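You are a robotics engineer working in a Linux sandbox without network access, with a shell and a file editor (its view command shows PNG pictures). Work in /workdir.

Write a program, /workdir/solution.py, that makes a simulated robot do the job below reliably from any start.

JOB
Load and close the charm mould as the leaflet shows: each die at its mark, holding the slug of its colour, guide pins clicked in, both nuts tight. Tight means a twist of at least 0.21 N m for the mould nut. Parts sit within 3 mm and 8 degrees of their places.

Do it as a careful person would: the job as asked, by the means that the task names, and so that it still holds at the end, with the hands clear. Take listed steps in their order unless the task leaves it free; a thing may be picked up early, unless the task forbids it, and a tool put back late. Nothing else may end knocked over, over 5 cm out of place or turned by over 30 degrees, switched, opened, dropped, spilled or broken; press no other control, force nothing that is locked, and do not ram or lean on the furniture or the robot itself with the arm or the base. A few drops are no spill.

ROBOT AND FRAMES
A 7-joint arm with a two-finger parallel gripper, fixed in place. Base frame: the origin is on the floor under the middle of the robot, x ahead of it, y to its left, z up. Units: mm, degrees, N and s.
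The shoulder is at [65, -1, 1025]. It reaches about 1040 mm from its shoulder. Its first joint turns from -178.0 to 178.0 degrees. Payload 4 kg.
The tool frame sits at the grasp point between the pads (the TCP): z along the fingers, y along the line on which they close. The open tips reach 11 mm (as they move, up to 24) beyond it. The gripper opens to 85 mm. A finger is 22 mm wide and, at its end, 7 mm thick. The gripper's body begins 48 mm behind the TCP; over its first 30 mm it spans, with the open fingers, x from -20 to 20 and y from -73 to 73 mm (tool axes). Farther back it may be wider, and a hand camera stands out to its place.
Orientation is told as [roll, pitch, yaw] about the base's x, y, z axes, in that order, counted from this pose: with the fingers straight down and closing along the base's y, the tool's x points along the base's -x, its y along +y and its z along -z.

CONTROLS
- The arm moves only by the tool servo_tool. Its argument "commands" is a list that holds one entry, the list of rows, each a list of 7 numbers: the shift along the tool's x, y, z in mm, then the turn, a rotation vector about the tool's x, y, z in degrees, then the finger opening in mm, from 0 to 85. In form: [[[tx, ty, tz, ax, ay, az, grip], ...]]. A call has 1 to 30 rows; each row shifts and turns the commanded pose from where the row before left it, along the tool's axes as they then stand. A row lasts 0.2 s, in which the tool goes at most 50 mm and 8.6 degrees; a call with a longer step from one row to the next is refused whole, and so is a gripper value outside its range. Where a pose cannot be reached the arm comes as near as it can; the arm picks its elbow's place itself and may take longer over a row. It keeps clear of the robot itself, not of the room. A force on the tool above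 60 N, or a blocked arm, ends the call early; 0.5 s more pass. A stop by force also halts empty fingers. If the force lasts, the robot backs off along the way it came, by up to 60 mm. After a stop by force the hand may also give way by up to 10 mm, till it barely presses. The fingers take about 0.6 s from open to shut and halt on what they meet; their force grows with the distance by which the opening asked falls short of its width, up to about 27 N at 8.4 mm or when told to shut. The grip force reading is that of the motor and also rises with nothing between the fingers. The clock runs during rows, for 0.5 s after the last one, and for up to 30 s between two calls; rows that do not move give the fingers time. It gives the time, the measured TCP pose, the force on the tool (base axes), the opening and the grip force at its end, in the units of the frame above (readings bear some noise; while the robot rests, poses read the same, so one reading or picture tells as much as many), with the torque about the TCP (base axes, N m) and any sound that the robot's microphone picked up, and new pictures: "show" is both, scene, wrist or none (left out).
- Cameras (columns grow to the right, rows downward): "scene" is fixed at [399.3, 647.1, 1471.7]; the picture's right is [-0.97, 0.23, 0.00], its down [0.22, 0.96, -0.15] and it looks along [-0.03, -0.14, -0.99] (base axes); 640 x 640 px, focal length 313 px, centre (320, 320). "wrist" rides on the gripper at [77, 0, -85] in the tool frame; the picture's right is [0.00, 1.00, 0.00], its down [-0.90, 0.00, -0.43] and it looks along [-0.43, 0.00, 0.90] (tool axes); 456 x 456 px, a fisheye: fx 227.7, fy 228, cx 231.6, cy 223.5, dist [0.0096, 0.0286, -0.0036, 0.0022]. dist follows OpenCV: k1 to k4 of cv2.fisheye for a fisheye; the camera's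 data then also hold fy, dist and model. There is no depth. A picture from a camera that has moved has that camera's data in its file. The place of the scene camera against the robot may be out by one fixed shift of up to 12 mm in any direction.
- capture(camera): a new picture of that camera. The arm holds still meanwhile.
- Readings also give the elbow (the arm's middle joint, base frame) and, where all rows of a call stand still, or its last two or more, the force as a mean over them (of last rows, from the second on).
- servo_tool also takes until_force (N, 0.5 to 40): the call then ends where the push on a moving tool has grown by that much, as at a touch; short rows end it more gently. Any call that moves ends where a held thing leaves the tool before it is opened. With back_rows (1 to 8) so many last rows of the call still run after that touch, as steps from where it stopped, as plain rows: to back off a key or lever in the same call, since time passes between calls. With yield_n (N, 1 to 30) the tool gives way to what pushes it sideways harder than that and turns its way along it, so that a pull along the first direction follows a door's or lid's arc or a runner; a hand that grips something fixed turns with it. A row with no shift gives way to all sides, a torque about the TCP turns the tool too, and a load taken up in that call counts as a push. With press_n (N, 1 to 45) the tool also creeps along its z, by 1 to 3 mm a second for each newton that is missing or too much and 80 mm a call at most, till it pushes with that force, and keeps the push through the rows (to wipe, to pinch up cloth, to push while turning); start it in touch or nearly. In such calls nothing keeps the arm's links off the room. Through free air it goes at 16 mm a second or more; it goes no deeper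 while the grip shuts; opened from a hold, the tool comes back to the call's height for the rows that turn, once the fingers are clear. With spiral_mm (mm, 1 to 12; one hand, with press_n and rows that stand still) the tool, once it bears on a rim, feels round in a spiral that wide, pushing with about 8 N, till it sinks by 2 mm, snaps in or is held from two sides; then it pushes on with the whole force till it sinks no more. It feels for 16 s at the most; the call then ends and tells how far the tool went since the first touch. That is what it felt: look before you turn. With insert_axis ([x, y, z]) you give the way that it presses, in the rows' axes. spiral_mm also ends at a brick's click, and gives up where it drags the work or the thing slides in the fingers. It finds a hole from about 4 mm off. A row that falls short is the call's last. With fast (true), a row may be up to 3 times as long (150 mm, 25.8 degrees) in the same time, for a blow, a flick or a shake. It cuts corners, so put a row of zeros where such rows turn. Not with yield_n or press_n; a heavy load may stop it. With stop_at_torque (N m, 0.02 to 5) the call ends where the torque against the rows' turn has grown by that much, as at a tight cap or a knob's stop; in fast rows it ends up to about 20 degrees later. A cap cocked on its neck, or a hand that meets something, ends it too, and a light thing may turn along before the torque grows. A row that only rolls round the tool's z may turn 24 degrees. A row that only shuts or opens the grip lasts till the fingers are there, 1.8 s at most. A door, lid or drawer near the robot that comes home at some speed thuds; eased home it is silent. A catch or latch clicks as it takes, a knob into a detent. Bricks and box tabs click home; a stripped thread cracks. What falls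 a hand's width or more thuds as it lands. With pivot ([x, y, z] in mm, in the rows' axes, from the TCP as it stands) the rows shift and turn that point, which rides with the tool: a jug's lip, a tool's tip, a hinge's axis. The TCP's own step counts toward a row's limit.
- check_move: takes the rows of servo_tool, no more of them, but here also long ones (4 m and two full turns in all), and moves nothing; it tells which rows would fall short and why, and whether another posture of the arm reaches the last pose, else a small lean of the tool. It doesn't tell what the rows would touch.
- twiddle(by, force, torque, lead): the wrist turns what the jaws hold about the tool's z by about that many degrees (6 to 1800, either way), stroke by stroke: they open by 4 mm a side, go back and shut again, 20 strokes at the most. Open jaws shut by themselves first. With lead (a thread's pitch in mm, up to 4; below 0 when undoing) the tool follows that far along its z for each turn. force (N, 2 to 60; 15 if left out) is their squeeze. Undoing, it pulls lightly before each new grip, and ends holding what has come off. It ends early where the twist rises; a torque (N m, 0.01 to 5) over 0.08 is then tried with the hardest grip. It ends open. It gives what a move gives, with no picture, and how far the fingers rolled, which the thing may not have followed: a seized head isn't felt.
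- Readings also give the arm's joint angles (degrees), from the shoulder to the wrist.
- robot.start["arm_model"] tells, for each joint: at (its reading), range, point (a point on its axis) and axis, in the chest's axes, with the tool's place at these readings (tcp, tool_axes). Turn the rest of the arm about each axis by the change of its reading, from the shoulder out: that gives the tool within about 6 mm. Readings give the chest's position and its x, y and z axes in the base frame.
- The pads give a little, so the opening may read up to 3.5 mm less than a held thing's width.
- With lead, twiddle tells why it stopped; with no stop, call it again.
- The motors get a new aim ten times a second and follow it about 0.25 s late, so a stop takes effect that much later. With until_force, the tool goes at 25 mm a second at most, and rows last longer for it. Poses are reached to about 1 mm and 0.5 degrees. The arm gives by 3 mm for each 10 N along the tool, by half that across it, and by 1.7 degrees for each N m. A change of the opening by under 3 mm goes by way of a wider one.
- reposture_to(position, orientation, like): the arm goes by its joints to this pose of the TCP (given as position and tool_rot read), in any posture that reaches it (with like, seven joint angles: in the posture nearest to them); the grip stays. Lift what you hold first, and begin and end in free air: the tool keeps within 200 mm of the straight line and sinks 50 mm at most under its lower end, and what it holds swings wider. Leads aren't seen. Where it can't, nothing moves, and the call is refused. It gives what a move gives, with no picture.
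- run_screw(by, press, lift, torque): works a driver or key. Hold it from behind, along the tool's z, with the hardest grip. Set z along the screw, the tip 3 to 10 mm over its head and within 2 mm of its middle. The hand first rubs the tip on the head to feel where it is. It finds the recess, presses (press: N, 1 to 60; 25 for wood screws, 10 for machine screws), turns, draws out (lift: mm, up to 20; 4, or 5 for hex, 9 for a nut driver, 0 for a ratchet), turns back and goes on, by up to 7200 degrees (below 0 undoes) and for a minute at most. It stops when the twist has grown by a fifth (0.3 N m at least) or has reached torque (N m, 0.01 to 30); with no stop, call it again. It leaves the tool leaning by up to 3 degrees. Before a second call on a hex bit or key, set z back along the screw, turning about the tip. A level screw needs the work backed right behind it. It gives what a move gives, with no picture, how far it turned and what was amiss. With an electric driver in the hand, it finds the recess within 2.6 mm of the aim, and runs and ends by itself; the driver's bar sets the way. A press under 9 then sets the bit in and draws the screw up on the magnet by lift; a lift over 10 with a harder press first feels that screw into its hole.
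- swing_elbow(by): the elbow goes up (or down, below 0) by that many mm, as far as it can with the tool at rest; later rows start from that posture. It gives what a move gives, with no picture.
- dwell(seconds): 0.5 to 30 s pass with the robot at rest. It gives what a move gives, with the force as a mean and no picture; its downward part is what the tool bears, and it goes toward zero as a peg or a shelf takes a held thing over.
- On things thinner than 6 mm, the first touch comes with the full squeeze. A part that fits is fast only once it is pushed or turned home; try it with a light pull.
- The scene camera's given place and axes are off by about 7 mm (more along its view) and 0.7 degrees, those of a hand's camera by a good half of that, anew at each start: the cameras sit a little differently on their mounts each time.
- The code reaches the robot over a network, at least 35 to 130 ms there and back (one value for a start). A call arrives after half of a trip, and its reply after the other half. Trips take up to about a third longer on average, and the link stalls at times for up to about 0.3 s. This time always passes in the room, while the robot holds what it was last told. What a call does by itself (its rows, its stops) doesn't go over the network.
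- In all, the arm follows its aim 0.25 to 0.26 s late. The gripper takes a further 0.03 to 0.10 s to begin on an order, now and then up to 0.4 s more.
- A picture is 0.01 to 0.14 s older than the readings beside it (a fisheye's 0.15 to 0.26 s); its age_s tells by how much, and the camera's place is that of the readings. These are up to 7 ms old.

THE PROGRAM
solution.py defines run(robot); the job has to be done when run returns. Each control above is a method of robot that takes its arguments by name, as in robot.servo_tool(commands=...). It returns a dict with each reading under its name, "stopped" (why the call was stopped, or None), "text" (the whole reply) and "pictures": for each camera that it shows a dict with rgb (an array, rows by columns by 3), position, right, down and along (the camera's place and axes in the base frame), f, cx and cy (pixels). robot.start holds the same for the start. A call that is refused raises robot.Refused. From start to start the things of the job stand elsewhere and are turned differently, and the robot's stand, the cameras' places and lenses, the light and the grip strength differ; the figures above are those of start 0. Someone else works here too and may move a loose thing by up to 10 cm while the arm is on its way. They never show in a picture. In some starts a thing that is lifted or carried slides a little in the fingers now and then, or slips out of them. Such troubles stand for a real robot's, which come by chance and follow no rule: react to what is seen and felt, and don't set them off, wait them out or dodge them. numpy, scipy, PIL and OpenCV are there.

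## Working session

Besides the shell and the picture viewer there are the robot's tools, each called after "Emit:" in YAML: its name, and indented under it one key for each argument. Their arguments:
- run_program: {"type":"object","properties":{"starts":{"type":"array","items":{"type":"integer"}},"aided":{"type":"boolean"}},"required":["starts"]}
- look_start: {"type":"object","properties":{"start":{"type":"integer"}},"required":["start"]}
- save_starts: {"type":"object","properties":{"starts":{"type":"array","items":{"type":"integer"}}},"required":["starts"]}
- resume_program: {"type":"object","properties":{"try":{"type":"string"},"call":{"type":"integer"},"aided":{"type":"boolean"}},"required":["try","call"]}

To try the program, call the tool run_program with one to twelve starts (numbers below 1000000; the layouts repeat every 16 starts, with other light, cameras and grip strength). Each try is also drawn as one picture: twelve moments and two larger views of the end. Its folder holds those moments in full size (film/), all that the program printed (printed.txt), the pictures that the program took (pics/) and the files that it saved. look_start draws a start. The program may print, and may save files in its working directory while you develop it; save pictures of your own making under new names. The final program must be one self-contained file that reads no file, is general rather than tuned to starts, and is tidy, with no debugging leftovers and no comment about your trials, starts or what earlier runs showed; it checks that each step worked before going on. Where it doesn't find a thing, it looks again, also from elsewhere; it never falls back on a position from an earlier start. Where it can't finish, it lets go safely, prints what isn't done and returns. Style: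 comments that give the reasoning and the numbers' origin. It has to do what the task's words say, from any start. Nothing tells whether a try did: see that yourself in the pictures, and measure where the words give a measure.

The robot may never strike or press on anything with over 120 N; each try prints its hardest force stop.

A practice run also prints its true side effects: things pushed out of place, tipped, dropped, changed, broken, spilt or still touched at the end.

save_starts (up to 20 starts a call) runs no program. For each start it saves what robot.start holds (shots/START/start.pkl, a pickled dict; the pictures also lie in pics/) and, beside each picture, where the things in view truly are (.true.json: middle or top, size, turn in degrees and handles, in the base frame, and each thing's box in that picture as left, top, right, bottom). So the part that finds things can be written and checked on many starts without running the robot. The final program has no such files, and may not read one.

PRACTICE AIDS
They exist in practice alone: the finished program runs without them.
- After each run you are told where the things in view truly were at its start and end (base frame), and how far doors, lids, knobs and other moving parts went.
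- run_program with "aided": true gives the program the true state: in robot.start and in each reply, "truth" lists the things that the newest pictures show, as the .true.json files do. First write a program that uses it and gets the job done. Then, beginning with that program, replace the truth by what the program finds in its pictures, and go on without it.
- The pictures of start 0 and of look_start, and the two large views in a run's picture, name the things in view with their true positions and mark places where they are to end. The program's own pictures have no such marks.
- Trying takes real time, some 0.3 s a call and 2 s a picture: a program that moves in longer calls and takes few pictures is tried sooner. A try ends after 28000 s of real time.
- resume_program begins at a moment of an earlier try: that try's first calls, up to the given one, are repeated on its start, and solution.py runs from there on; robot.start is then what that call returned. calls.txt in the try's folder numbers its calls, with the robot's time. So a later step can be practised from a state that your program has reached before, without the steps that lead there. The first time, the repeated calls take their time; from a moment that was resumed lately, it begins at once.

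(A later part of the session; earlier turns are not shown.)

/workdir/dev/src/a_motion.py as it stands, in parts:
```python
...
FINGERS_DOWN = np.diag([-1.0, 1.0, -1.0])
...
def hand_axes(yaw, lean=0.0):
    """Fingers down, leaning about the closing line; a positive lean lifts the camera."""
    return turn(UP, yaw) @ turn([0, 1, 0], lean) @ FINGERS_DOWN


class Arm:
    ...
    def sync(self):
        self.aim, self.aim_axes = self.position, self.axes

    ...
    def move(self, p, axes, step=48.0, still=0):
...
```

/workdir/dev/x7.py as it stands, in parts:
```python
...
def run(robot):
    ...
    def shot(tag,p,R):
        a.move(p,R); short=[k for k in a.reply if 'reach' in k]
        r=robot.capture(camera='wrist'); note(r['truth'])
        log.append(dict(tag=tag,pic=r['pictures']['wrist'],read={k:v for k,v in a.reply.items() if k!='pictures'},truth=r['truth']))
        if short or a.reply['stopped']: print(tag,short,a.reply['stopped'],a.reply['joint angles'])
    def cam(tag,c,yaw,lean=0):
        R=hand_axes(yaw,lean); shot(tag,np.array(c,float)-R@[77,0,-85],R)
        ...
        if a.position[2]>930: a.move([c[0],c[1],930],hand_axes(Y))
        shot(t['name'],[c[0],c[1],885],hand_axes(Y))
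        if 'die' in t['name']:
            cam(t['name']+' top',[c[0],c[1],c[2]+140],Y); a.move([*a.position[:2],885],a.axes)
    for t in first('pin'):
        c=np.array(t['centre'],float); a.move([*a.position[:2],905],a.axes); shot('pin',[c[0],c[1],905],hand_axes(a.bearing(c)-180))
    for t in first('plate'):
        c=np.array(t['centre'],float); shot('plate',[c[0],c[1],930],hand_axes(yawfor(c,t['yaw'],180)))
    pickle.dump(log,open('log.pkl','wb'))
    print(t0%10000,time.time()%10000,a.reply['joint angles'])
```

View /workdir/pics/a.png

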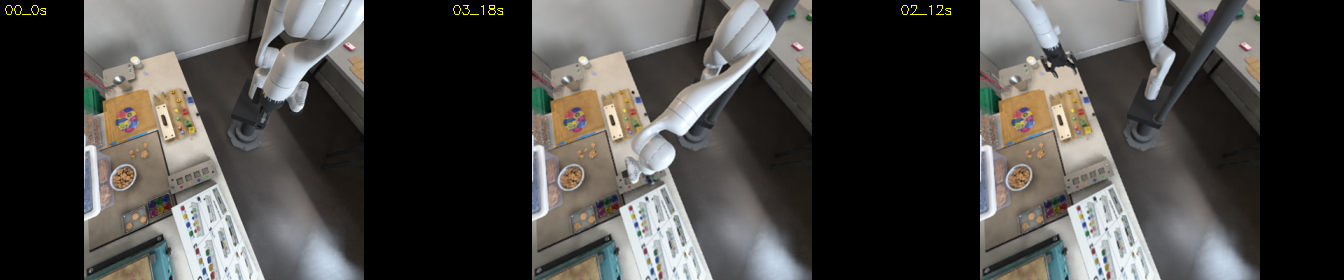

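View /workdir/pics/b.png

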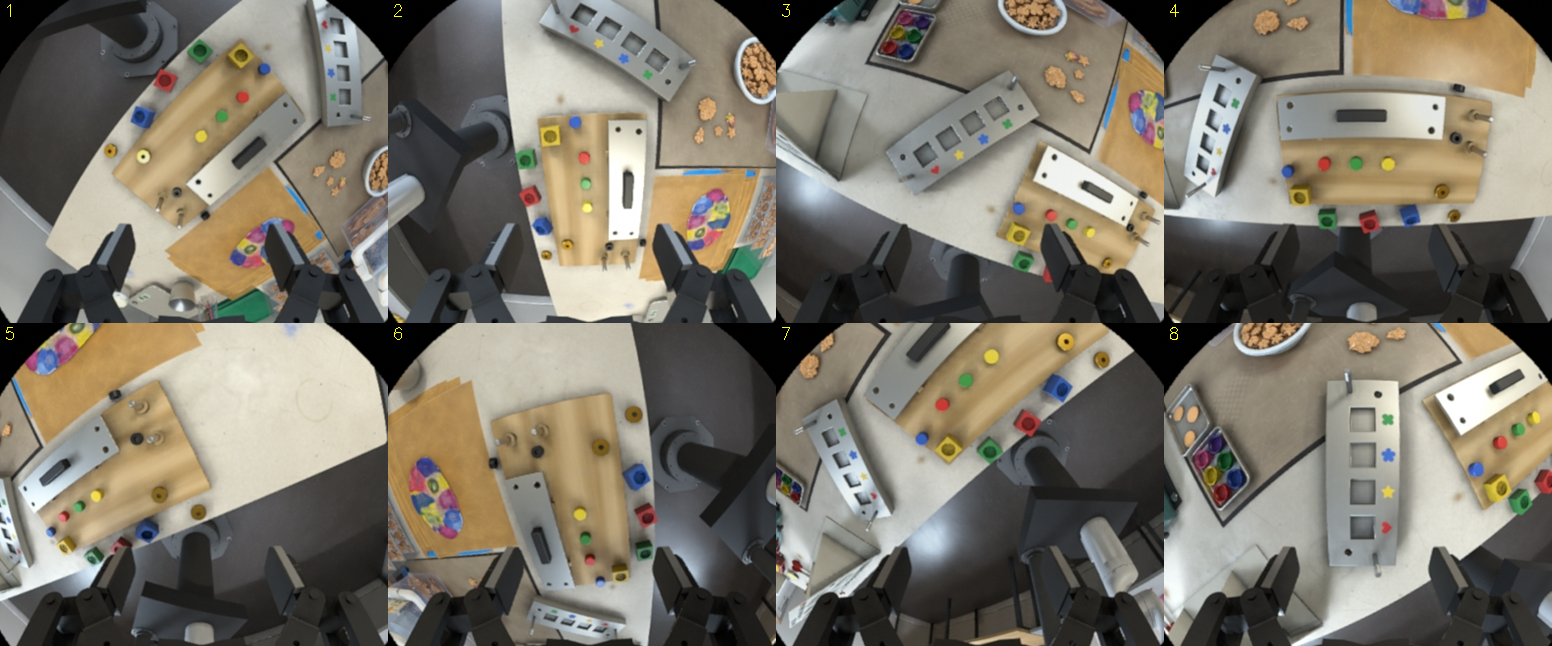

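```bash
cd /workdir/dev; python3 - <<'E'
s=open('x7.py').read()
s=s.replace("""        r=robot.capture(camera='wrist'); note""","""        if short:
            print(tag,[v for k,v in a.reply.items() if 'reach' in k])
            if 'body' in a.reply['text']:
                try:
                    a.reply=robot.reposture_to(position=[float(v) for v in p],orientation=[float(v) for v in Rotation.from_matrix(R@FINGERS_DOWN).as_euler('xyz',degrees=True)]); a.sync(); print(a.reply['text'][:400])
                except robot.Refused as e: print('refused',e)
        r=robot.capture(camera='wrist'); note""")
s=s.replace("""    pickle.dump(log""","""    if abs(b['centre'][0]-327)<3 and abs(b['centre'][1]-625)<3:
        a.move([300,500,1050],hand_axes(-60)); a.move([100,620,1080],hand_axes(55,-30))
        for c in ([20,700,1030],[-20,735,1020],[60,700,1010]):
            cam('leaflet',c,62,-45)
    pickle.dump(log""")
s=s.replace("print(t0%10000,time.time()%10000,a.reply['joint angles'])","print(int(t0%10000),int(time.time()%10000))")
open('x7.py','w').write(s)
E
cat src/a_motion.py x7.py > ../solution.py
```

```text
(no output)
```

Emit:
run_program:
  starts: [16,17,19,20,21,25,26,27,28,29,30,31]
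  aided: true

```text
start 16: the program ran to its end; ended at 72 s after 71 calls; force stops 0; side effects: none; picture: runs/010_start16/film.png
truly, at the start (base frame, mm): mould base middle [327.0, 625.0, 822.0], turned -135.0 degrees; heart die middle [475.0, 318.0, 800.0], turned -45.0 degrees; plastic slug middle [457.0, 416.0, 796.0], turned -45.0 degrees; star die middle [286.0, 426.0, 791.0], turned 119.0 degrees; plastic slug middle [530.0, 342.0, 796.0], turned -45.0 degrees; flower die middle [463.0, 250.0, 791.0], turned -157.0 degrees; plastic slug middle [420.0, 453.0, 796.0], turned -45.0 degrees; butterfly die middle [430.0, 363.0, 800.0], turned -45.0 degrees; plastic slug middle [494.0, 379.0, 796.0], turned -45.0 degrees; pressure plate middle [555.0, 428.0, 814.0], turned -45.0 degrees; steel collar middle [431.0, 300.0, 785.0], turned 178.0 degrees; guide pin middle [697.0, 301.0, 817.0], turned -45.0 degrees; mould nut middle [567.0, 232.0, 794.0], turned -45.0 degrees; guide pin middle [658.0, 262.0, 817.0], turned -45.0 degrees; mould nut middle [614.0, 202.0, 794.0], turned -104.0 degrees; mould parts board middle [544.0, 354.0, 791.0], turned -45.0 degrees
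truly, at the end (base frame, mm): mould base middle [327.0, 625.0, 822.0], turned -135.0 degrees; heart die middle [475.0, 318.0, 800.0], turned -45.0 degrees; star die middle [286.0, 426.0, 791.0], turned 119.0 degrees; flower die middle [463.0, 250.0, 791.0], turned -157.0 degrees; butterfly die middle [382.0, 409.0, 800.0], turned -46.0 degrees; pressure plate middle [555.0, 428.0, 814.0], turned -45.0 degrees; guide pin middle [696.0, 301.0, 817.0], turned -45.0 degrees; mould nut middle [567.0, 232.0, 794.0], turned -45.0 degrees; mould nut middle [614.0, 202.0, 794.0], turned -104.0 degrees; leaflet middle [84.0, 831.0, 913.0], turned -48.0 degrees; steel cap dish middle [332.0, 853.0, 789.0], turned -45.0 degrees; steel disc dish middle [414.0, 955.0, 789.0], turned -45.0 degrees; tongs middle [-155.0, 1075.0, 795.0], turned 45.0 degrees
7754 7924

start 17: the program ran to its end; ended at 62 s after 63 calls; force stops 0; side effects: none; picture: runs/010_start17/film.png
truly, at the start (base frame, mm): mould base middle [285.0, 592.0, 822.0], turned 39.0 degrees; heart die middle [320.0, 252.0, 791.0], turned -171.0 degrees; plastic slug middle [351.0, 381.0, 796.0], turned -45.0 degrees; star die middle [249.0, 350.0, 797.0], turned 42.0 degrees; plastic slug middle [438.0, 296.0, 796.0], turned 70.0 degrees; flower die middle [414.0, 238.0, 800.0], turned -45.0 degrees; plastic slug middle [305.0, 441.0, 796.0], turned 72.0 degrees; butterfly die middle [317.0, 332.0, 800.0], turned 56.0 degrees; plastic slug middle [387.0, 344.0, 796.0], turned -45.0 degrees; pressure plate middle [449.0, 393.0, 814.0], turned -45.0 degrees; steel collar middle [114.0, 500.0, 785.0], turned -122.0 degrees; steel collar middle [543.0, 259.0, 794.0], turned 130.0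 degrees; guide pin middle [590.0, 265.0, 817.0], turned -45.0 degrees; mould nut middle [462.0, 209.0, 794.0], turned 43.0 degrees; guide pin middle [551.0, 226.0, 817.0], turned -45.0 degrees; mould nut middle [449.0, 144.0, 785.0], turned -113.0 degrees
truly, at the end (base frame, mm): mould base middle [285.0, 592.0, 822.0], turned 39.0 degrees; heart die middle [320.0, 252.0, 791.0], turned -171.0 degrees; plastic slug middle [351.0, 381.0, 796.0], turned -45.0 degrees; star die middle [249.0, 350.0, 797.0], turned 42.0 degrees; plastic slug middle [438.0, 296.0, 796.0], turned 70.0 degrees; flower die middle [414.0, 238.0, 800.0], turned -45.0 degrees; plastic slug middle [305.0, 441.0, 796.0], turned 72.0 degrees; butterfly die middle [317.0, 332.0, 800.0], turned 56.0 degrees; plastic slug middle [387.0, 344.0, 796.0], turned -45.0 degrees; pressure plate middle [449.0, 393.0, 814.0], turned -45.0 degrees; steel collar middle [114.0, 500.0, 785.0], turned -122.0 degrees; steel collar middle [543.0, 259.0, 794.0], turned 130.0 degrees; guide pin middle [590.0, 265.0, 817.0], turned -45.0 degrees; mould nut middle [462.0, 209.0, 794.0], turned 43.0 degrees; guide pin middle [551.0, 226.0, 817.0], turned -45.0 degrees; mould nut middle [449.0, 144.0, 785.0], turned -113.0 degrees
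7710 7858

start 19: the program ran to its end; ended at 61 s after 63 calls; force stops 0; side effects: none; picture: runs/010_start19/film.png
truly, at the start (base frame, mm): mould base middle [246.0, 615.0, 822.0], turned -16.0 degrees; heart die middle [435.0, 329.0, 800.0], turned -46.0 degrees; plastic slug middle [421.0, 451.0, 796.0], turned -45.0 degrees; star die middle [349.0, 444.0, 800.0], turned -45.0 degrees; plastic slug middle [495.0, 378.0, 796.0], turned -45.0 degrees; flower die middle [485.0, 308.0, 800.0], turned -45.0 degrees; plastic slug middle [385.0, 488.0, 796.0], turned -45.0 degrees; butterfly die middle [395.0, 399.0, 800.0], turned -45.0 degrees; plastic slug middle [458.0, 414.0, 796.0], turned -45.0 degrees; pressure plate middle [520.0, 463.0, 814.0], turned -45.0 degrees; steel collar middle [335.0, 379.0, 785.0], turned -122.0 degrees; steel collar middle [381.0, 346.0, 785.0], turned -121.0 degrees; guide pin middle [661.0, 336.0, 817.0], turned -45.0 degrees; mould nut middle [462.0, 247.0, 785.0], turned -64.0 degrees; guide pin middle [622.0, 297.0, 817.0], turned -45.0 degrees; mould nut middle [515.0, 194.0, 785.0], turned -89.0 degrees
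truly, at the end (base frame, mm): mould base middle [246.0, 615.0, 822.0], turned -16.0 degrees; heart die middle [435.0, 329.0, 800.0], turned -46.0 degrees; plastic slug middle [421.0, 451.0, 796.0], turned -45.0 degrees; star die middle [349.0, 444.0, 800.0], turned -45.0 degrees; plastic slug middle [495.0, 378.0, 796.0], turned -45.0 degrees; flower die middle [485.0, 308.0, 800.0], turned -45.0 degrees; plastic slug middle [385.0, 488.0, 796.0], turned -45.0 degrees; butterfly die middle [395.0, 399.0, 800.0], turned -45.0 degrees; plastic slug middle [458.0, 414.0, 796.0], turned -45.0 degrees; pressure plate middle [520.0, 463.0, 814.0], turned -45.0 degrees; steel collar middle [335.0, 379.0, 785.0], turned -122.0 degrees; steel collar middle [381.0, 346.0, 785.0], turned -121.0 degrees; guide pin middle [661.0, 336.0, 817.0], turned -45.0 degrees; mould nut middle [462.0, 247.0, 785.0], turned -64.0 degrees; guide pin middle [622.0, 297.0, 817.0], turned -45.0 degrees; mould nut middle [515.0, 194.0, 785.0], turned -89.0 degrees
7808 7944

start 20: the program ran to its end; ended at 61 s after 63 calls; force stops 0; side effects: none; picture: runs/010_start20/film.png
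truly, at the start (base frame, mm): mould base middle [143.0, 578.0, 822.0], turned -62.0 degrees; heart die middle [298.0, 283.0, 800.0], turned -45.0 degrees; plastic slug middle [280.0, 381.0, 796.0], turned -45.0 degrees; star die middle [154.0, 339.0, 791.0], turned -154.0 degrees; plastic slug middle [353.0, 307.0, 796.0], turned -45.0 degrees; flower die middle [344.0, 238.0, 800.0], turned -45.0 degrees; plastic slug middle [252.0, 427.0, 796.0], turned 164.0 degrees; butterfly die middle [210.0, 295.0, 791.0], turned -17.0 degrees; plastic slug middle [317.0, 344.0, 796.0], turned -45.0 degrees; pressure plate middle [378.0, 393.0, 814.0], turned -45.0 degrees; steel collar middle [417.0, 265.0, 794.0], turned 172.0 degrees; steel collar middle [454.0, 202.0, 794.0], turned -85.0 degrees; guide pin middle [520.0, 265.0, 817.0], turned -45.0 degrees; mould nut middle [297.0, 182.0, 785.0], turned 18.0 degrees; guide pin middle [481.0, 226.0, 817.0], turned -45.0 degrees; mould nut middle [421.0, 164.0, 794.0], turned 31.0 degrees
truly, at the end (base frame, mm): mould base middle [143.0, 578.0, 822.0], turned -62.0 degrees; heart die middle [298.0, 283.0, 800.0], turned -45.0 degrees; plastic slug middle [280.0, 381.0, 796.0], turned -45.0 degrees; star die middle [154.0, 339.0, 791.0], turned -154.0 degrees; plastic slug middle [353.0, 307.0, 796.0], turned -45.0 degrees; flower die middle [344.0, 238.0, 800.0], turned -45.0 degrees; plastic slug middle [252.0, 427.0, 796.0], turned 164.0 degrees; butterfly die middle [210.0, 295.0, 791.0], turned -17.0 degrees; plastic slug middle [317.0, 344.0, 796.0], turned -45.0 degrees; pressure plate middle [378.0, 393.0, 814.0], turned -45.0 degrees; steel collar middle [417.0, 265.0, 794.0], turned 172.0 degrees; steel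 collar middle [454.0, 202.0, 794.0], turned -85.0 degrees; guide pin middle [520.0, 265.0, 817.0], turned -45.0 degrees; mould nut middle [297.0, 182.0, 785.0], turned 18.0 degrees; guide pin middle [481.0, 226.0, 817.0], turned -45.0 degrees; mould nut middle [421.0, 164.0, 794.0], turned 31.0 degrees
star die [] stopped in row 2: the arm was blocked (arm near the robot's body); the commanded pose is now the measured one [91.2, 15.3, 48.8, 129.0, -17.2, 41.9, 14.5]
7753 7907

start 21: the program ran to its end; ended at 63 s after 63 calls; force stops 0; side effects: none; picture: runs/010_start21/film.png
truly, at the start (base frame, mm): mould base middle [127.0, 692.0, 822.0], turned -141.0 degrees; heart die middle [334.0, 389.0, 800.0], turned -45.0 degrees; plastic slug middle [315.0, 487.0, 796.0], turned -45.0 degrees; star die middle [205.0, 462.0, 797.0], turned 61.0 degrees; plastic slug middle [399.0, 386.0, 796.0], turned 138.0 degrees; flower die middle [379.0, 344.0, 800.0], turned -45.0 degrees; plastic slug middle [290.0, 526.0, 796.0], turned 146.0 degrees; butterfly die middle [267.0, 431.0, 800.0], turned 36.0 degrees; plastic slug middle [373.0, 448.0, 796.0], turned 96.0 degrees; pressure plate middle [413.0, 499.0, 814.0], turned -45.0 degrees; steel collar middle [283.0, 356.0, 785.0], turned 106.0 degrees; steel collar middle [325.0, 306.0, 785.0], turned 40.0 degrees; guide pin middle [555.0, 371.0, 817.0], turned -45.0 degrees; mould nut middle [426.0, 303.0, 794.0], turned -45.0 degrees; guide pin middle [516.0, 333.0, 817.0], turned -45.0 degrees; mould nut middle [467.0, 262.0, 794.0], turned -45.0 degrees
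truly, at the end (base frame, mm): mould base middle [127.0, 692.0, 822.0], turned -141.0 degrees; heart die middle [334.0, 389.0, 800.0], turned -45.0 degrees; plastic slug middle [315.0, 487.0, 796.0], turned -45.0 degrees; star die middle [205.0, 462.0, 797.0], turned 61.0 degrees; plastic slug middle [399.0, 386.0, 796.0], turned 138.0 degrees; flower die middle [379.0, 344.0, 800.0], turned -45.0 degrees; plastic slug middle [290.0, 526.0, 796.0], turned 146.0 degrees; butterfly die middle [267.0, 431.0, 800.0], turned 36.0 degrees; plastic slug middle [373.0, 448.0, 796.0], turned 96.0 degrees; pressure plate middle [413.0, 499.0, 814.0], turned -45.0 degrees; steel collar middle [283.0, 356.0, 785.0], turned 106.0 degrees; steel collar middle [325.0, 306.0, 785.0], turned 40.0 degrees; guide pin middle [555.0, 371.0, 817.0], turned -45.0 degrees; mould nut middle [426.0, 303.0, 794.0], turned -45.0 degrees; guide pin middle [516.0, 333.0, 817.0], turned -45.0 degrees; mould nut middle [467.0, 262.0, 794.0], turned -45.0 degrees
7710 7864

start 25: the program ran to its end; ended at 59 s after 63 calls; force stops 0; side effects: none; picture: runs/010_start25/film.png
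truly, at the start (base frame, mm): mould base middle [284.0, 680.0, 822.0], turned -157.0 degrees; heart die middle [380.0, 366.0, 798.0], turned -9.0 degrees; plastic slug middle [399.0, 494.0, 796.0], turned 89.0 degrees; star die middle [290.0, 482.0, 800.0], turned 66.0 degrees; plastic slug middle [459.0, 413.0, 796.0], turned -45.0 degrees; flower die middle [400.0, 306.0, 791.0], turned 44.0 degrees; plastic slug middle [349.0, 523.0, 796.0], turned -45.0 degrees; butterfly die middle [359.0, 434.0, 800.0], turned -45.0 degrees; plastic slug middle [419.0, 425.0, 796.0], turned -151.0 degrees; pressure plate middle [484.0, 499.0, 814.0], turned -45.0 degrees; steel collar middle [444.0, 273.0, 785.0], turned -134.0 degrees; steel collar middle [464.0, 231.0, 785.0], turned 37.0 degrees; guide pin middle [626.0, 371.0, 817.0], turned -45.0 degrees; mould nut middle [496.0, 303.0, 794.0], turned -45.0 degrees; guide pin middle [587.0, 333.0, 817.0], turned -45.0 degrees; mould nut middle [537.0, 262.0, 794.0], turned -45.0 degrees
truly, at the end (base frame, mm): mould base middle [284.0, 680.0, 822.0], turned -157.0 degrees; heart die middle [380.0, 366.0, 798.0], turned -9.0 degrees; plastic slug middle [399.0, 494.0, 796.0], turned 89.0 degrees; star die middle [290.0, 482.0, 800.0], turned 66.0 degrees; plastic slug middle [459.0, 413.0, 796.0], turned -45.0 degrees; flower die middle [400.0, 306.0, 791.0], turned 44.0 degrees; plastic slug middle [349.0, 523.0, 796.0], turned -45.0 degrees; butterfly die middle [359.0, 434.0, 800.0], turned -45.0 degrees; plastic slug middle [419.0, 425.0, 796.0], turned -151.0 degrees; pressure plate middle [484.0, 499.0, 814.0], turned -45.0 degrees; steel collar middle [444.0, 273.0, 785.0], turned -134.0 degrees; steel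 collar middle [464.0, 231.0, 785.0], turned 37.0 degrees; guide pin middle [626.0, 371.0, 817.0], turned -45.0 degrees; mould nut middle [496.0, 303.0, 794.0], turned -45.0 degrees; guide pin middle [587.0, 333.0, 817.0], turned -45.0 degrees; mould nut middle [537.0, 262.0, 794.0], turned -45.0 degrees
7761 7910

start 26: the program ran to its end; ended at 60 s after 63 calls; force stops 0; side effects: none; picture: runs/010_start26/film.png
truly, at the start (base frame, mm): mould base middle [169.0, 569.0, 822.0], turned 29.0 degrees; heart die middle [445.0, 213.0, 800.0], turned 173.0 degrees; plastic slug middle [386.0, 345.0, 796.0], turned -45.0 degrees; star die middle [298.0, 279.0, 791.0], turned -165.0 degrees; plastic slug middle [460.0, 272.0, 796.0], turned -45.0 degrees; flower die middle [464.0, 107.0, 791.0], turned 158.0 degrees; plastic slug middle [349.0, 382.0, 796.0], turned -45.0 degrees; butterfly die middle [362.0, 240.0, 798.0], turned 68.0 degrees; plastic slug middle [423.0, 308.0, 796.0], turned -45.0 degrees; pressure plate middle [484.0, 357.0, 814.0], turned -45.0 degrees; steel collar middle [280.0, 418.0, 785.0], turned 101.0 degrees; steel collar middle [650.0, 270.0, 785.0], turned 26.0 degrees; guide pin middle [626.0, 230.0, 817.0], turned -45.0 degrees; mould nut middle [496.0, 161.0, 794.0], turned -45.0 degrees; guide pin middle [587.0, 191.0, 817.0], turned -45.0 degrees; mould nut middle [537.0, 120.0, 794.0], turned -45.0 degrees
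truly, at the end (base frame, mm): mould base middle [169.0, 569.0, 822.0], turned 29.0 degrees; heart die middle [445.0, 213.0, 800.0], turned 173.0 degrees; plastic slug middle [386.0, 345.0, 796.0], turned -45.0 degrees; star die middle [298.0, 279.0, 791.0], turned -165.0 degrees; plastic slug middle [460.0, 272.0, 796.0], turned -45.0 degrees; flower die middle [464.0, 107.0, 791.0], turned 158.0 degrees; plastic slug middle [349.0, 382.0, 796.0], turned -45.0 degrees; butterfly die middle [362.0, 240.0, 798.0], turned 68.0 degrees; plastic slug middle [423.0, 308.0, 796.0], turned -45.0 degrees; pressure plate middle [484.0, 357.0, 814.0], turned -45.0 degrees; steel collar middle [280.0, 418.0, 785.0], turned 101.0 degrees; steel collar middle [650.0, 270.0, 785.0], turned 26.0 degrees; guide pin middle [626.0, 230.0, 817.0], turned -45.0 degrees; mould nut middle [496.0, 161.0, 794.0], turned -45.0 degrees; guide pin middle [587.0, 191.0, 817.0], turned -45.0 degrees; mould nut middle [537.0, 120.0, 794.0], turned -45.0 degrees
7715 7869

start 27: the program ran to its end; ended at 59 s after 63 calls; force stops 0; side effects: none; picture: runs/010_start27/film.png
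truly, at the start (base frame, mm): mould base middle [162.0, 503.0, 822.0], turned -157.0 degrees; heart die middle [297.0, 219.0, 796.0], turned 114.0 degrees; plastic slug middle [315.0, 345.0, 796.0], turned -45.0 degrees; star die middle [189.0, 315.0, 791.0], turned 3.0 degrees; plastic slug middle [389.0, 272.0, 796.0], turned -45.0 degrees; flower die middle [379.0, 202.0, 800.0], turned -45.0 degrees; plastic slug middle [278.0, 382.0, 796.0], turned -45.0 degrees; butterfly die middle [261.0, 255.0, 796.0], turned 158.0 degrees; plastic slug middle [352.0, 308.0, 796.0], turned -45.0 degrees; pressure plate middle [414.0, 357.0, 814.0], turned -45.0 degrees; steel collar middle [401.0, 127.0, 785.0], turned -138.0 degrees; steel collar middle [567.0, 279.0, 785.0], turned -142.0 degrees; guide pin middle [555.0, 230.0, 817.0], turned -45.0 degrees; mould nut middle [426.0, 161.0, 794.0], turned -45.0 degrees; guide pin middle [516.0, 191.0, 817.0], turned -45.0 degrees; mould nut middle [485.0, 149.0, 794.0], turned 140.0 degrees
truly, at the end (base frame, mm): mould base middle [162.0, 503.0, 822.0], turned -157.0 degrees; heart die middle [297.0, 219.0, 796.0], turned 114.0 degrees; plastic slug middle [315.0, 345.0, 796.0], turned -45.0 degrees; star die middle [189.0, 315.0, 791.0], turned 3.0 degrees; plastic slug middle [389.0, 272.0, 796.0], turned -45.0 degrees; flower die middle [379.0, 202.0, 800.0], turned -45.0 degrees; plastic slug middle [278.0, 382.0, 796.0], turned -45.0 degrees; butterfly die middle [261.0, 255.0, 796.0], turned 158.0 degrees; plastic slug middle [352.0, 308.0, 796.0], turned -45.0 degrees; pressure plate middle [414.0, 357.0, 814.0], turned -45.0 degrees; steel collar middle [401.0, 127.0, 785.0], turned -138.0 degrees;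 steel collar middle [567.0, 279.0, 785.0], turned -142.0 degrees; guide pin middle [555.0, 230.0, 817.0], turned -45.0 degrees; mould nut middle [426.0, 161.0, 794.0], turned -45.0 degrees; guide pin middle [516.0, 191.0, 817.0], turned -45.0 degrees; mould nut middle [485.0, 149.0, 794.0], turned 140.0 degrees
7827 7963

start 28: the program ran to its end; ended at 57 s after 63 calls; force stops 0; side effects: none; picture: runs/010_start28/film.png
truly, at the start (base frame, mm): mould base middle [320.0, 569.0, 822.0], turned 30.0 degrees; heart die middle [472.0, 215.0, 796.0], turned 136.0 degrees; plastic slug middle [469.0, 340.0, 796.0], turned 177.0 degrees; star die middle [397.0, 339.0, 800.0], turned -44.0 degrees; plastic slug middle [544.0, 276.0, 796.0], turned -44.0 degrees; flower die middle [522.0, 187.0, 800.0], turned 126.0 degrees; plastic slug middle [431.0, 384.0, 796.0], turned -44.0 degrees; butterfly die middle [442.0, 281.0, 800.0], turned -10.0 degrees; plastic slug middle [519.0, 315.0, 796.0], turned 66.0 degrees; pressure plate middle [567.0, 362.0, 814.0], turned -44.0 degrees; steel collar middle [316.0, 384.0, 785.0], turned -4.0 degrees; steel collar middle [368.0, 413.0, 785.0], turned -36.0 degrees; guide pin middle [711.0, 238.0, 817.0], turned -44.0 degrees; mould nut middle [550.0, 95.0, 785.0], turned -158.0 degrees; guide pin middle [673.0, 198.0, 817.0], turned -44.0 degrees; mould nut middle [625.0, 126.0, 794.0], turned -44.0 degrees
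truly, at the end (base frame, mm): mould base middle [320.0, 569.0, 822.0], turned 30.0 degrees; heart die middle [472.0, 215.0, 796.0], turned 136.0 degrees; plastic slug middle [469.0, 340.0, 796.0], turned 177.0 degrees; star die middle [397.0, 339.0, 800.0], turned -44.0 degrees; plastic slug middle [544.0, 276.0, 796.0], turned -44.0 degrees; flower die middle [522.0, 187.0, 800.0], turned 126.0 degrees; plastic slug middle [431.0, 384.0, 796.0], turned -44.0 degrees; butterfly die middle [442.0, 281.0, 800.0], turned -10.0 degrees; plastic slug middle [519.0, 315.0, 796.0], turned 66.0 degrees; pressure plate middle [567.0, 362.0, 814.0], turned -44.0 degrees; steel collar middle [316.0, 384.0, 785.0], turned -4.0 degrees; steel collar middle [368.0, 413.0, 785.0], turned -36.0 degrees; guide pin middle [711.0, 238.0, 817.0], turned -44.0 degrees; mould nut middle [550.0, 95.0, 785.0], turned -158.0 degrees; guide pin middle [673.0, 198.0, 817.0], turned -44.0 degrees; mould nut middle [625.0, 126.0, 794.0], turned -44.0 degrees
7818 7952

start 29: the program ran to its end; ended at 62 s after 63 calls; force stops 0; side effects: none; picture: runs/010_start29/film.png
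truly, at the start (base frame, mm): mould base middle [268.0, 649.0, 822.0], turned -134.0 degrees; heart die middle [369.0, 283.0, 800.0], turned -45.0 degrees; plastic slug middle [351.0, 380.0, 796.0], turned -45.0 degrees; star die middle [208.0, 375.0, 791.0], turned -86.0 degrees; plastic slug middle [414.0, 301.0, 796.0], turned -114.0 degrees; flower die middle [431.0, 241.0, 800.0], turned -30.0 degrees; plastic slug middle [314.0, 417.0, 796.0], turned -45.0 degrees; butterfly die middle [336.0, 337.0, 800.0], turned 55.0 degrees; plastic slug middle [387.0, 344.0, 796.0], turned -45.0 degrees; pressure plate middle [449.0, 392.0, 814.0], turned -45.0 degrees; steel collar middle [306.0, 551.0, 785.0], turned -4.0 degrees; steel collar middle [620.0, 297.0, 785.0], turned -98.0 degrees; guide pin middle [590.0, 265.0, 817.0], turned -45.0 degrees; mould nut middle [461.0, 197.0, 794.0], turned -45.0 degrees; guide pin middle [552.0, 226.0, 817.0], turned -45.0 degrees; mould nut middle [439.0, 124.0, 785.0], turned 129.0 degrees
truly, at the end (base frame, mm): mould base middle [268.0, 649.0, 822.0], turned -134.0 degrees; heart die middle [369.0, 283.0, 800.0], turned -45.0 degrees; plastic slug middle [351.0, 380.0, 796.0], turned -45.0 degrees; star die middle [208.0, 375.0, 791.0], turned -86.0 degrees; plastic slug middle [414.0, 301.0, 796.0], turned -114.0 degrees; flower die middle [431.0, 241.0, 800.0], turned -30.0 degrees; plastic slug middle [314.0, 417.0, 796.0], turned -45.0 degrees; butterfly die middle [336.0, 337.0, 800.0], turned 55.0 degrees; plastic slug middle [387.0, 344.0, 796.0], turned -45.0 degrees; pressure plate middle [449.0, 392.0, 814.0], turned -45.0 degrees; steel collar middle [306.0, 551.0, 785.0], turned -4.0 degrees; steel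 collar middle [620.0, 297.0, 785.0], turned -98.0 degrees; guide pin middle [590.0, 265.0, 817.0], turned -45.0 degrees; guide pin middle [552.0, 226.0, 817.0], turned -45.0 degrees; mould nut middle [439.0, 124.0, 785.0], turned 129.0 degrees; mould parts board middle [438.0, 318.0, 791.0], turned -45.0 degrees
7716 7876

start 30: the program ran to its end; ended at 57 s after 63 calls; force stops 0; side effects: none; picture: runs/010_start30/film.png
truly, at the start (base frame, mm): mould base middle [236.0, 504.0, 822.0], turned -100.0 degrees; heart die middle [454.0, 233.0, 800.0], turned -120.0 degrees; plastic slug middle [398.0, 348.0, 796.0], turned -44.0 degrees; star die middle [315.0, 360.0, 800.0], turned 121.0 degrees; plastic slug middle [473.0, 276.0, 796.0], turned -44.0 degrees; flower die middle [412.0, 176.0, 791.0], turned -134.0 degrees; plastic slug middle [361.0, 384.0, 796.0], turned -44.0 degrees; butterfly die middle [356.0, 219.0, 791.0], turned 159.0 degrees; plastic slug middle [436.0, 312.0, 796.0], turned -44.0 degrees; pressure plate middle [496.0, 362.0, 814.0], turned -44.0 degrees; steel collar middle [545.0, 206.0, 794.0], turned 100.0 degrees; steel collar middle [585.0, 153.0, 794.0], turned -119.0 degrees; guide pin middle [640.0, 237.0, 817.0], turned -44.0 degrees; mould nut middle [512.0, 166.0, 794.0], turned -44.0 degrees; guide pin middle [602.0, 198.0, 817.0], turned -44.0 degrees; mould nut middle [470.0, 112.0, 785.0], turned 124.0 degrees
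truly, at the end (base frame, mm): mould base middle [236.0, 504.0, 822.0], turned -100.0 degrees; heart die middle [454.0, 233.0, 800.0], turned -120.0 degrees; plastic slug middle [398.0, 348.0, 796.0], turned -44.0 degrees; star die middle [315.0, 360.0, 800.0], turned 121.0 degrees; plastic slug middle [473.0, 276.0, 796.0], turned -44.0 degrees; flower die middle [412.0, 176.0, 791.0], turned -134.0 degrees; plastic slug middle [361.0, 384.0, 796.0], turned -44.0 degrees; butterfly die middle [356.0, 219.0, 791.0], turned 159.0 degrees; plastic slug middle [436.0, 312.0, 796.0], turned -44.0 degrees; pressure plate middle [496.0, 362.0, 814.0], turned -44.0 degrees; steel collar middle [545.0, 206.0, 794.0], turned 100.0 degrees; steel collar middle [585.0, 153.0, 794.0], turned -119.0 degrees; guide pin middle [640.0, 237.0, 817.0], turned -44.0 degrees; mould nut middle [512.0, 166.0, 794.0], turned -44.0 degrees; guide pin middle [602.0, 198.0, 817.0], turned -44.0 degrees; mould nut middle [470.0, 112.0, 785.0], turned 124.0 degrees
7761 7909

start 31: the program ran to its end; ended at 59 s after 63 calls; force stops 0; side effects: none; picture: runs/010_start31/film.png
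truly, at the start (base frame, mm): mould base middle [243.0, 579.0, 822.0], turned -131.0 degrees; heart die middle [369.0, 283.0, 800.0], turned -45.0 degrees; plastic slug middle [370.0, 385.0, 796.0], turned -60.0 degrees; star die middle [228.0, 399.0, 791.0], turned -44.0 degrees; plastic slug middle [424.0, 307.0, 796.0], turned -45.0 degrees; flower die middle [414.0, 238.0, 800.0], turned -45.0 degrees; plastic slug middle [314.0, 417.0, 796.0], turned -45.0 degrees; butterfly die middle [310.0, 312.0, 800.0], turned -132.0 degrees; plastic slug middle [387.0, 344.0, 796.0], turned -45.0 degrees; pressure plate middle [449.0, 393.0, 814.0], turned -45.0 degrees; steel collar middle [461.0, 270.0, 794.0], turned -45.0 degrees; steel collar middle [551.0, 279.0, 794.0], turned 127.0 degrees; guide pin middle [590.0, 265.0, 817.0], turned -45.0 degrees; mould nut middle [398.0, 162.0, 785.0], turned 39.0 degrees; guide pin middle [551.0, 226.0, 817.0], turned -45.0 degrees; mould nut middle [454.0, 113.0, 785.0], turned -115.0 degrees
truly, at the end (base frame, mm): mould base middle [243.0, 579.0, 822.0], turned -131.0 degrees; heart die middle [369.0, 283.0, 800.0], turned -45.0 degrees; plastic slug middle [370.0, 385.0, 796.0], turned -60.0 degrees; star die middle [228.0, 399.0, 791.0], turned -44.0 degrees; plastic slug middle [424.0, 307.0, 796.0], turned -45.0 degrees; flower die middle [414.0, 238.0, 800.0], turned -45.0 degrees; plastic slug middle [314.0, 417.0, 796.0], turned -45.0 degrees; butterfly die middle [310.0, 312.0, 800.0], turned -132.0 degrees; plastic slug middle [387.0, 344.0, 796.0], turned -45.0 degrees; pressure plate middle [449.0, 393.0, 814.0], turned -45.0 degrees; steel collar middle [461.0, 270.0, 794.0], turned -45.0 degrees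; steel collar middle [551.0, 279.0, 794.0], turned 127.0 degrees; guide pin middle [590.0, 265.0, 817.0], turned -45.0 degrees; mould nut middle [398.0, 162.0, 785.0], turned 39.0 degrees; guide pin middle [551.0, 226.0, 817.0], turned -45.0 degrees; mould parts board middle [438.0, 318.0, 791.0], turned -45.0 degrees
7808 7946
```

```bash
cd /workdir && ls -la . dev dev/src
```

```text
.:
total 44
drwxr-xr-x  7 agent agent 4096 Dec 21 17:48 .
drwxr-xr-x 22 root  root  4096 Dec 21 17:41 ..
drwxr-xr-x  3 agent agent 4096 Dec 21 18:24 dev
drwxr-xr-x  2 agent agent 4096 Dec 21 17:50 pics
drwxr-xr-x 27 agent agent 4096 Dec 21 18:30 runs
drwxr-xr-x 18 agent agent 4096 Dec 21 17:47 shots
-rw-r--r--  1 agent agent 6504 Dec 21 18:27 solution.py
drwxr-xr-x  3 agent agent 4096 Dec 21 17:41 start0
-rw-r--r--  1 agent agent  747 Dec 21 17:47 util_show.py
-rw-r--r--  1 agent agent  503 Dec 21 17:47 util_show2.py

dev:
total 256
drwxr-xr-x 3 agent agent   4096 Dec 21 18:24 .
drwxr-xr-x 7 agent agent   4096 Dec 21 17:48 ..
-rw-r--r-- 1 agent agent   1004 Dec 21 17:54 c1.py
-rw-r--r-- 1 agent agent   1652 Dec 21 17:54 c2.py
-rw-r--r-- 1 agent agent   1689 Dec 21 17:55 c3.py
-rw-r--r-- 1 agent agent   2387 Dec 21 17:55 c4.py
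-rw-r--r-- 1 agent agent   1873 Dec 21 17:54 cam.py
-rw-r--r-- 1 agent agent   1407 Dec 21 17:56 l1.py
-rw-r--r-- 1 agent agent    613 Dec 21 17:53 lm.py
-rw-r--r-- 1 agent agent    512 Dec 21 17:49 mont.py
-rw-r--r-- 1 agent agent 177699 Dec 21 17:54 pairs.pkl
drwxr-xr-x 2 agent agent   4096 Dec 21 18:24 src
-rw-r--r-- 1 agent agent    612 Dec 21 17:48 x1.py
-rw-r--r-- 1 agent agent   1084 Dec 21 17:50 x2.py
-rw-r--r-- 1 agent agent    894 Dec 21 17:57 x3.py
-rw-r--r-- 1 agent agent   1364 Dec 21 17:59 x4.py
-rw-r--r-- 1 agent agent   1631 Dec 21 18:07 x5.py
-rw-r--r-- 1 agent agent   2267 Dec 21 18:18 x6.py
-rw-r--r-- 1 agent agent   3104 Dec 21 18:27 x7.py
-rw-r--r-- 1 agent agent   3870 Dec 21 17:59 xlib.py

dev/src:
total 12
drwxr-xr-x 2 agent agent 4096 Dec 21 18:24 .
drwxr-xr-x 3 agent agent 4096 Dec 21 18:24 ..
-rw-r--r-- 1 agent agent 3400 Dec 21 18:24 a_motion.py
```

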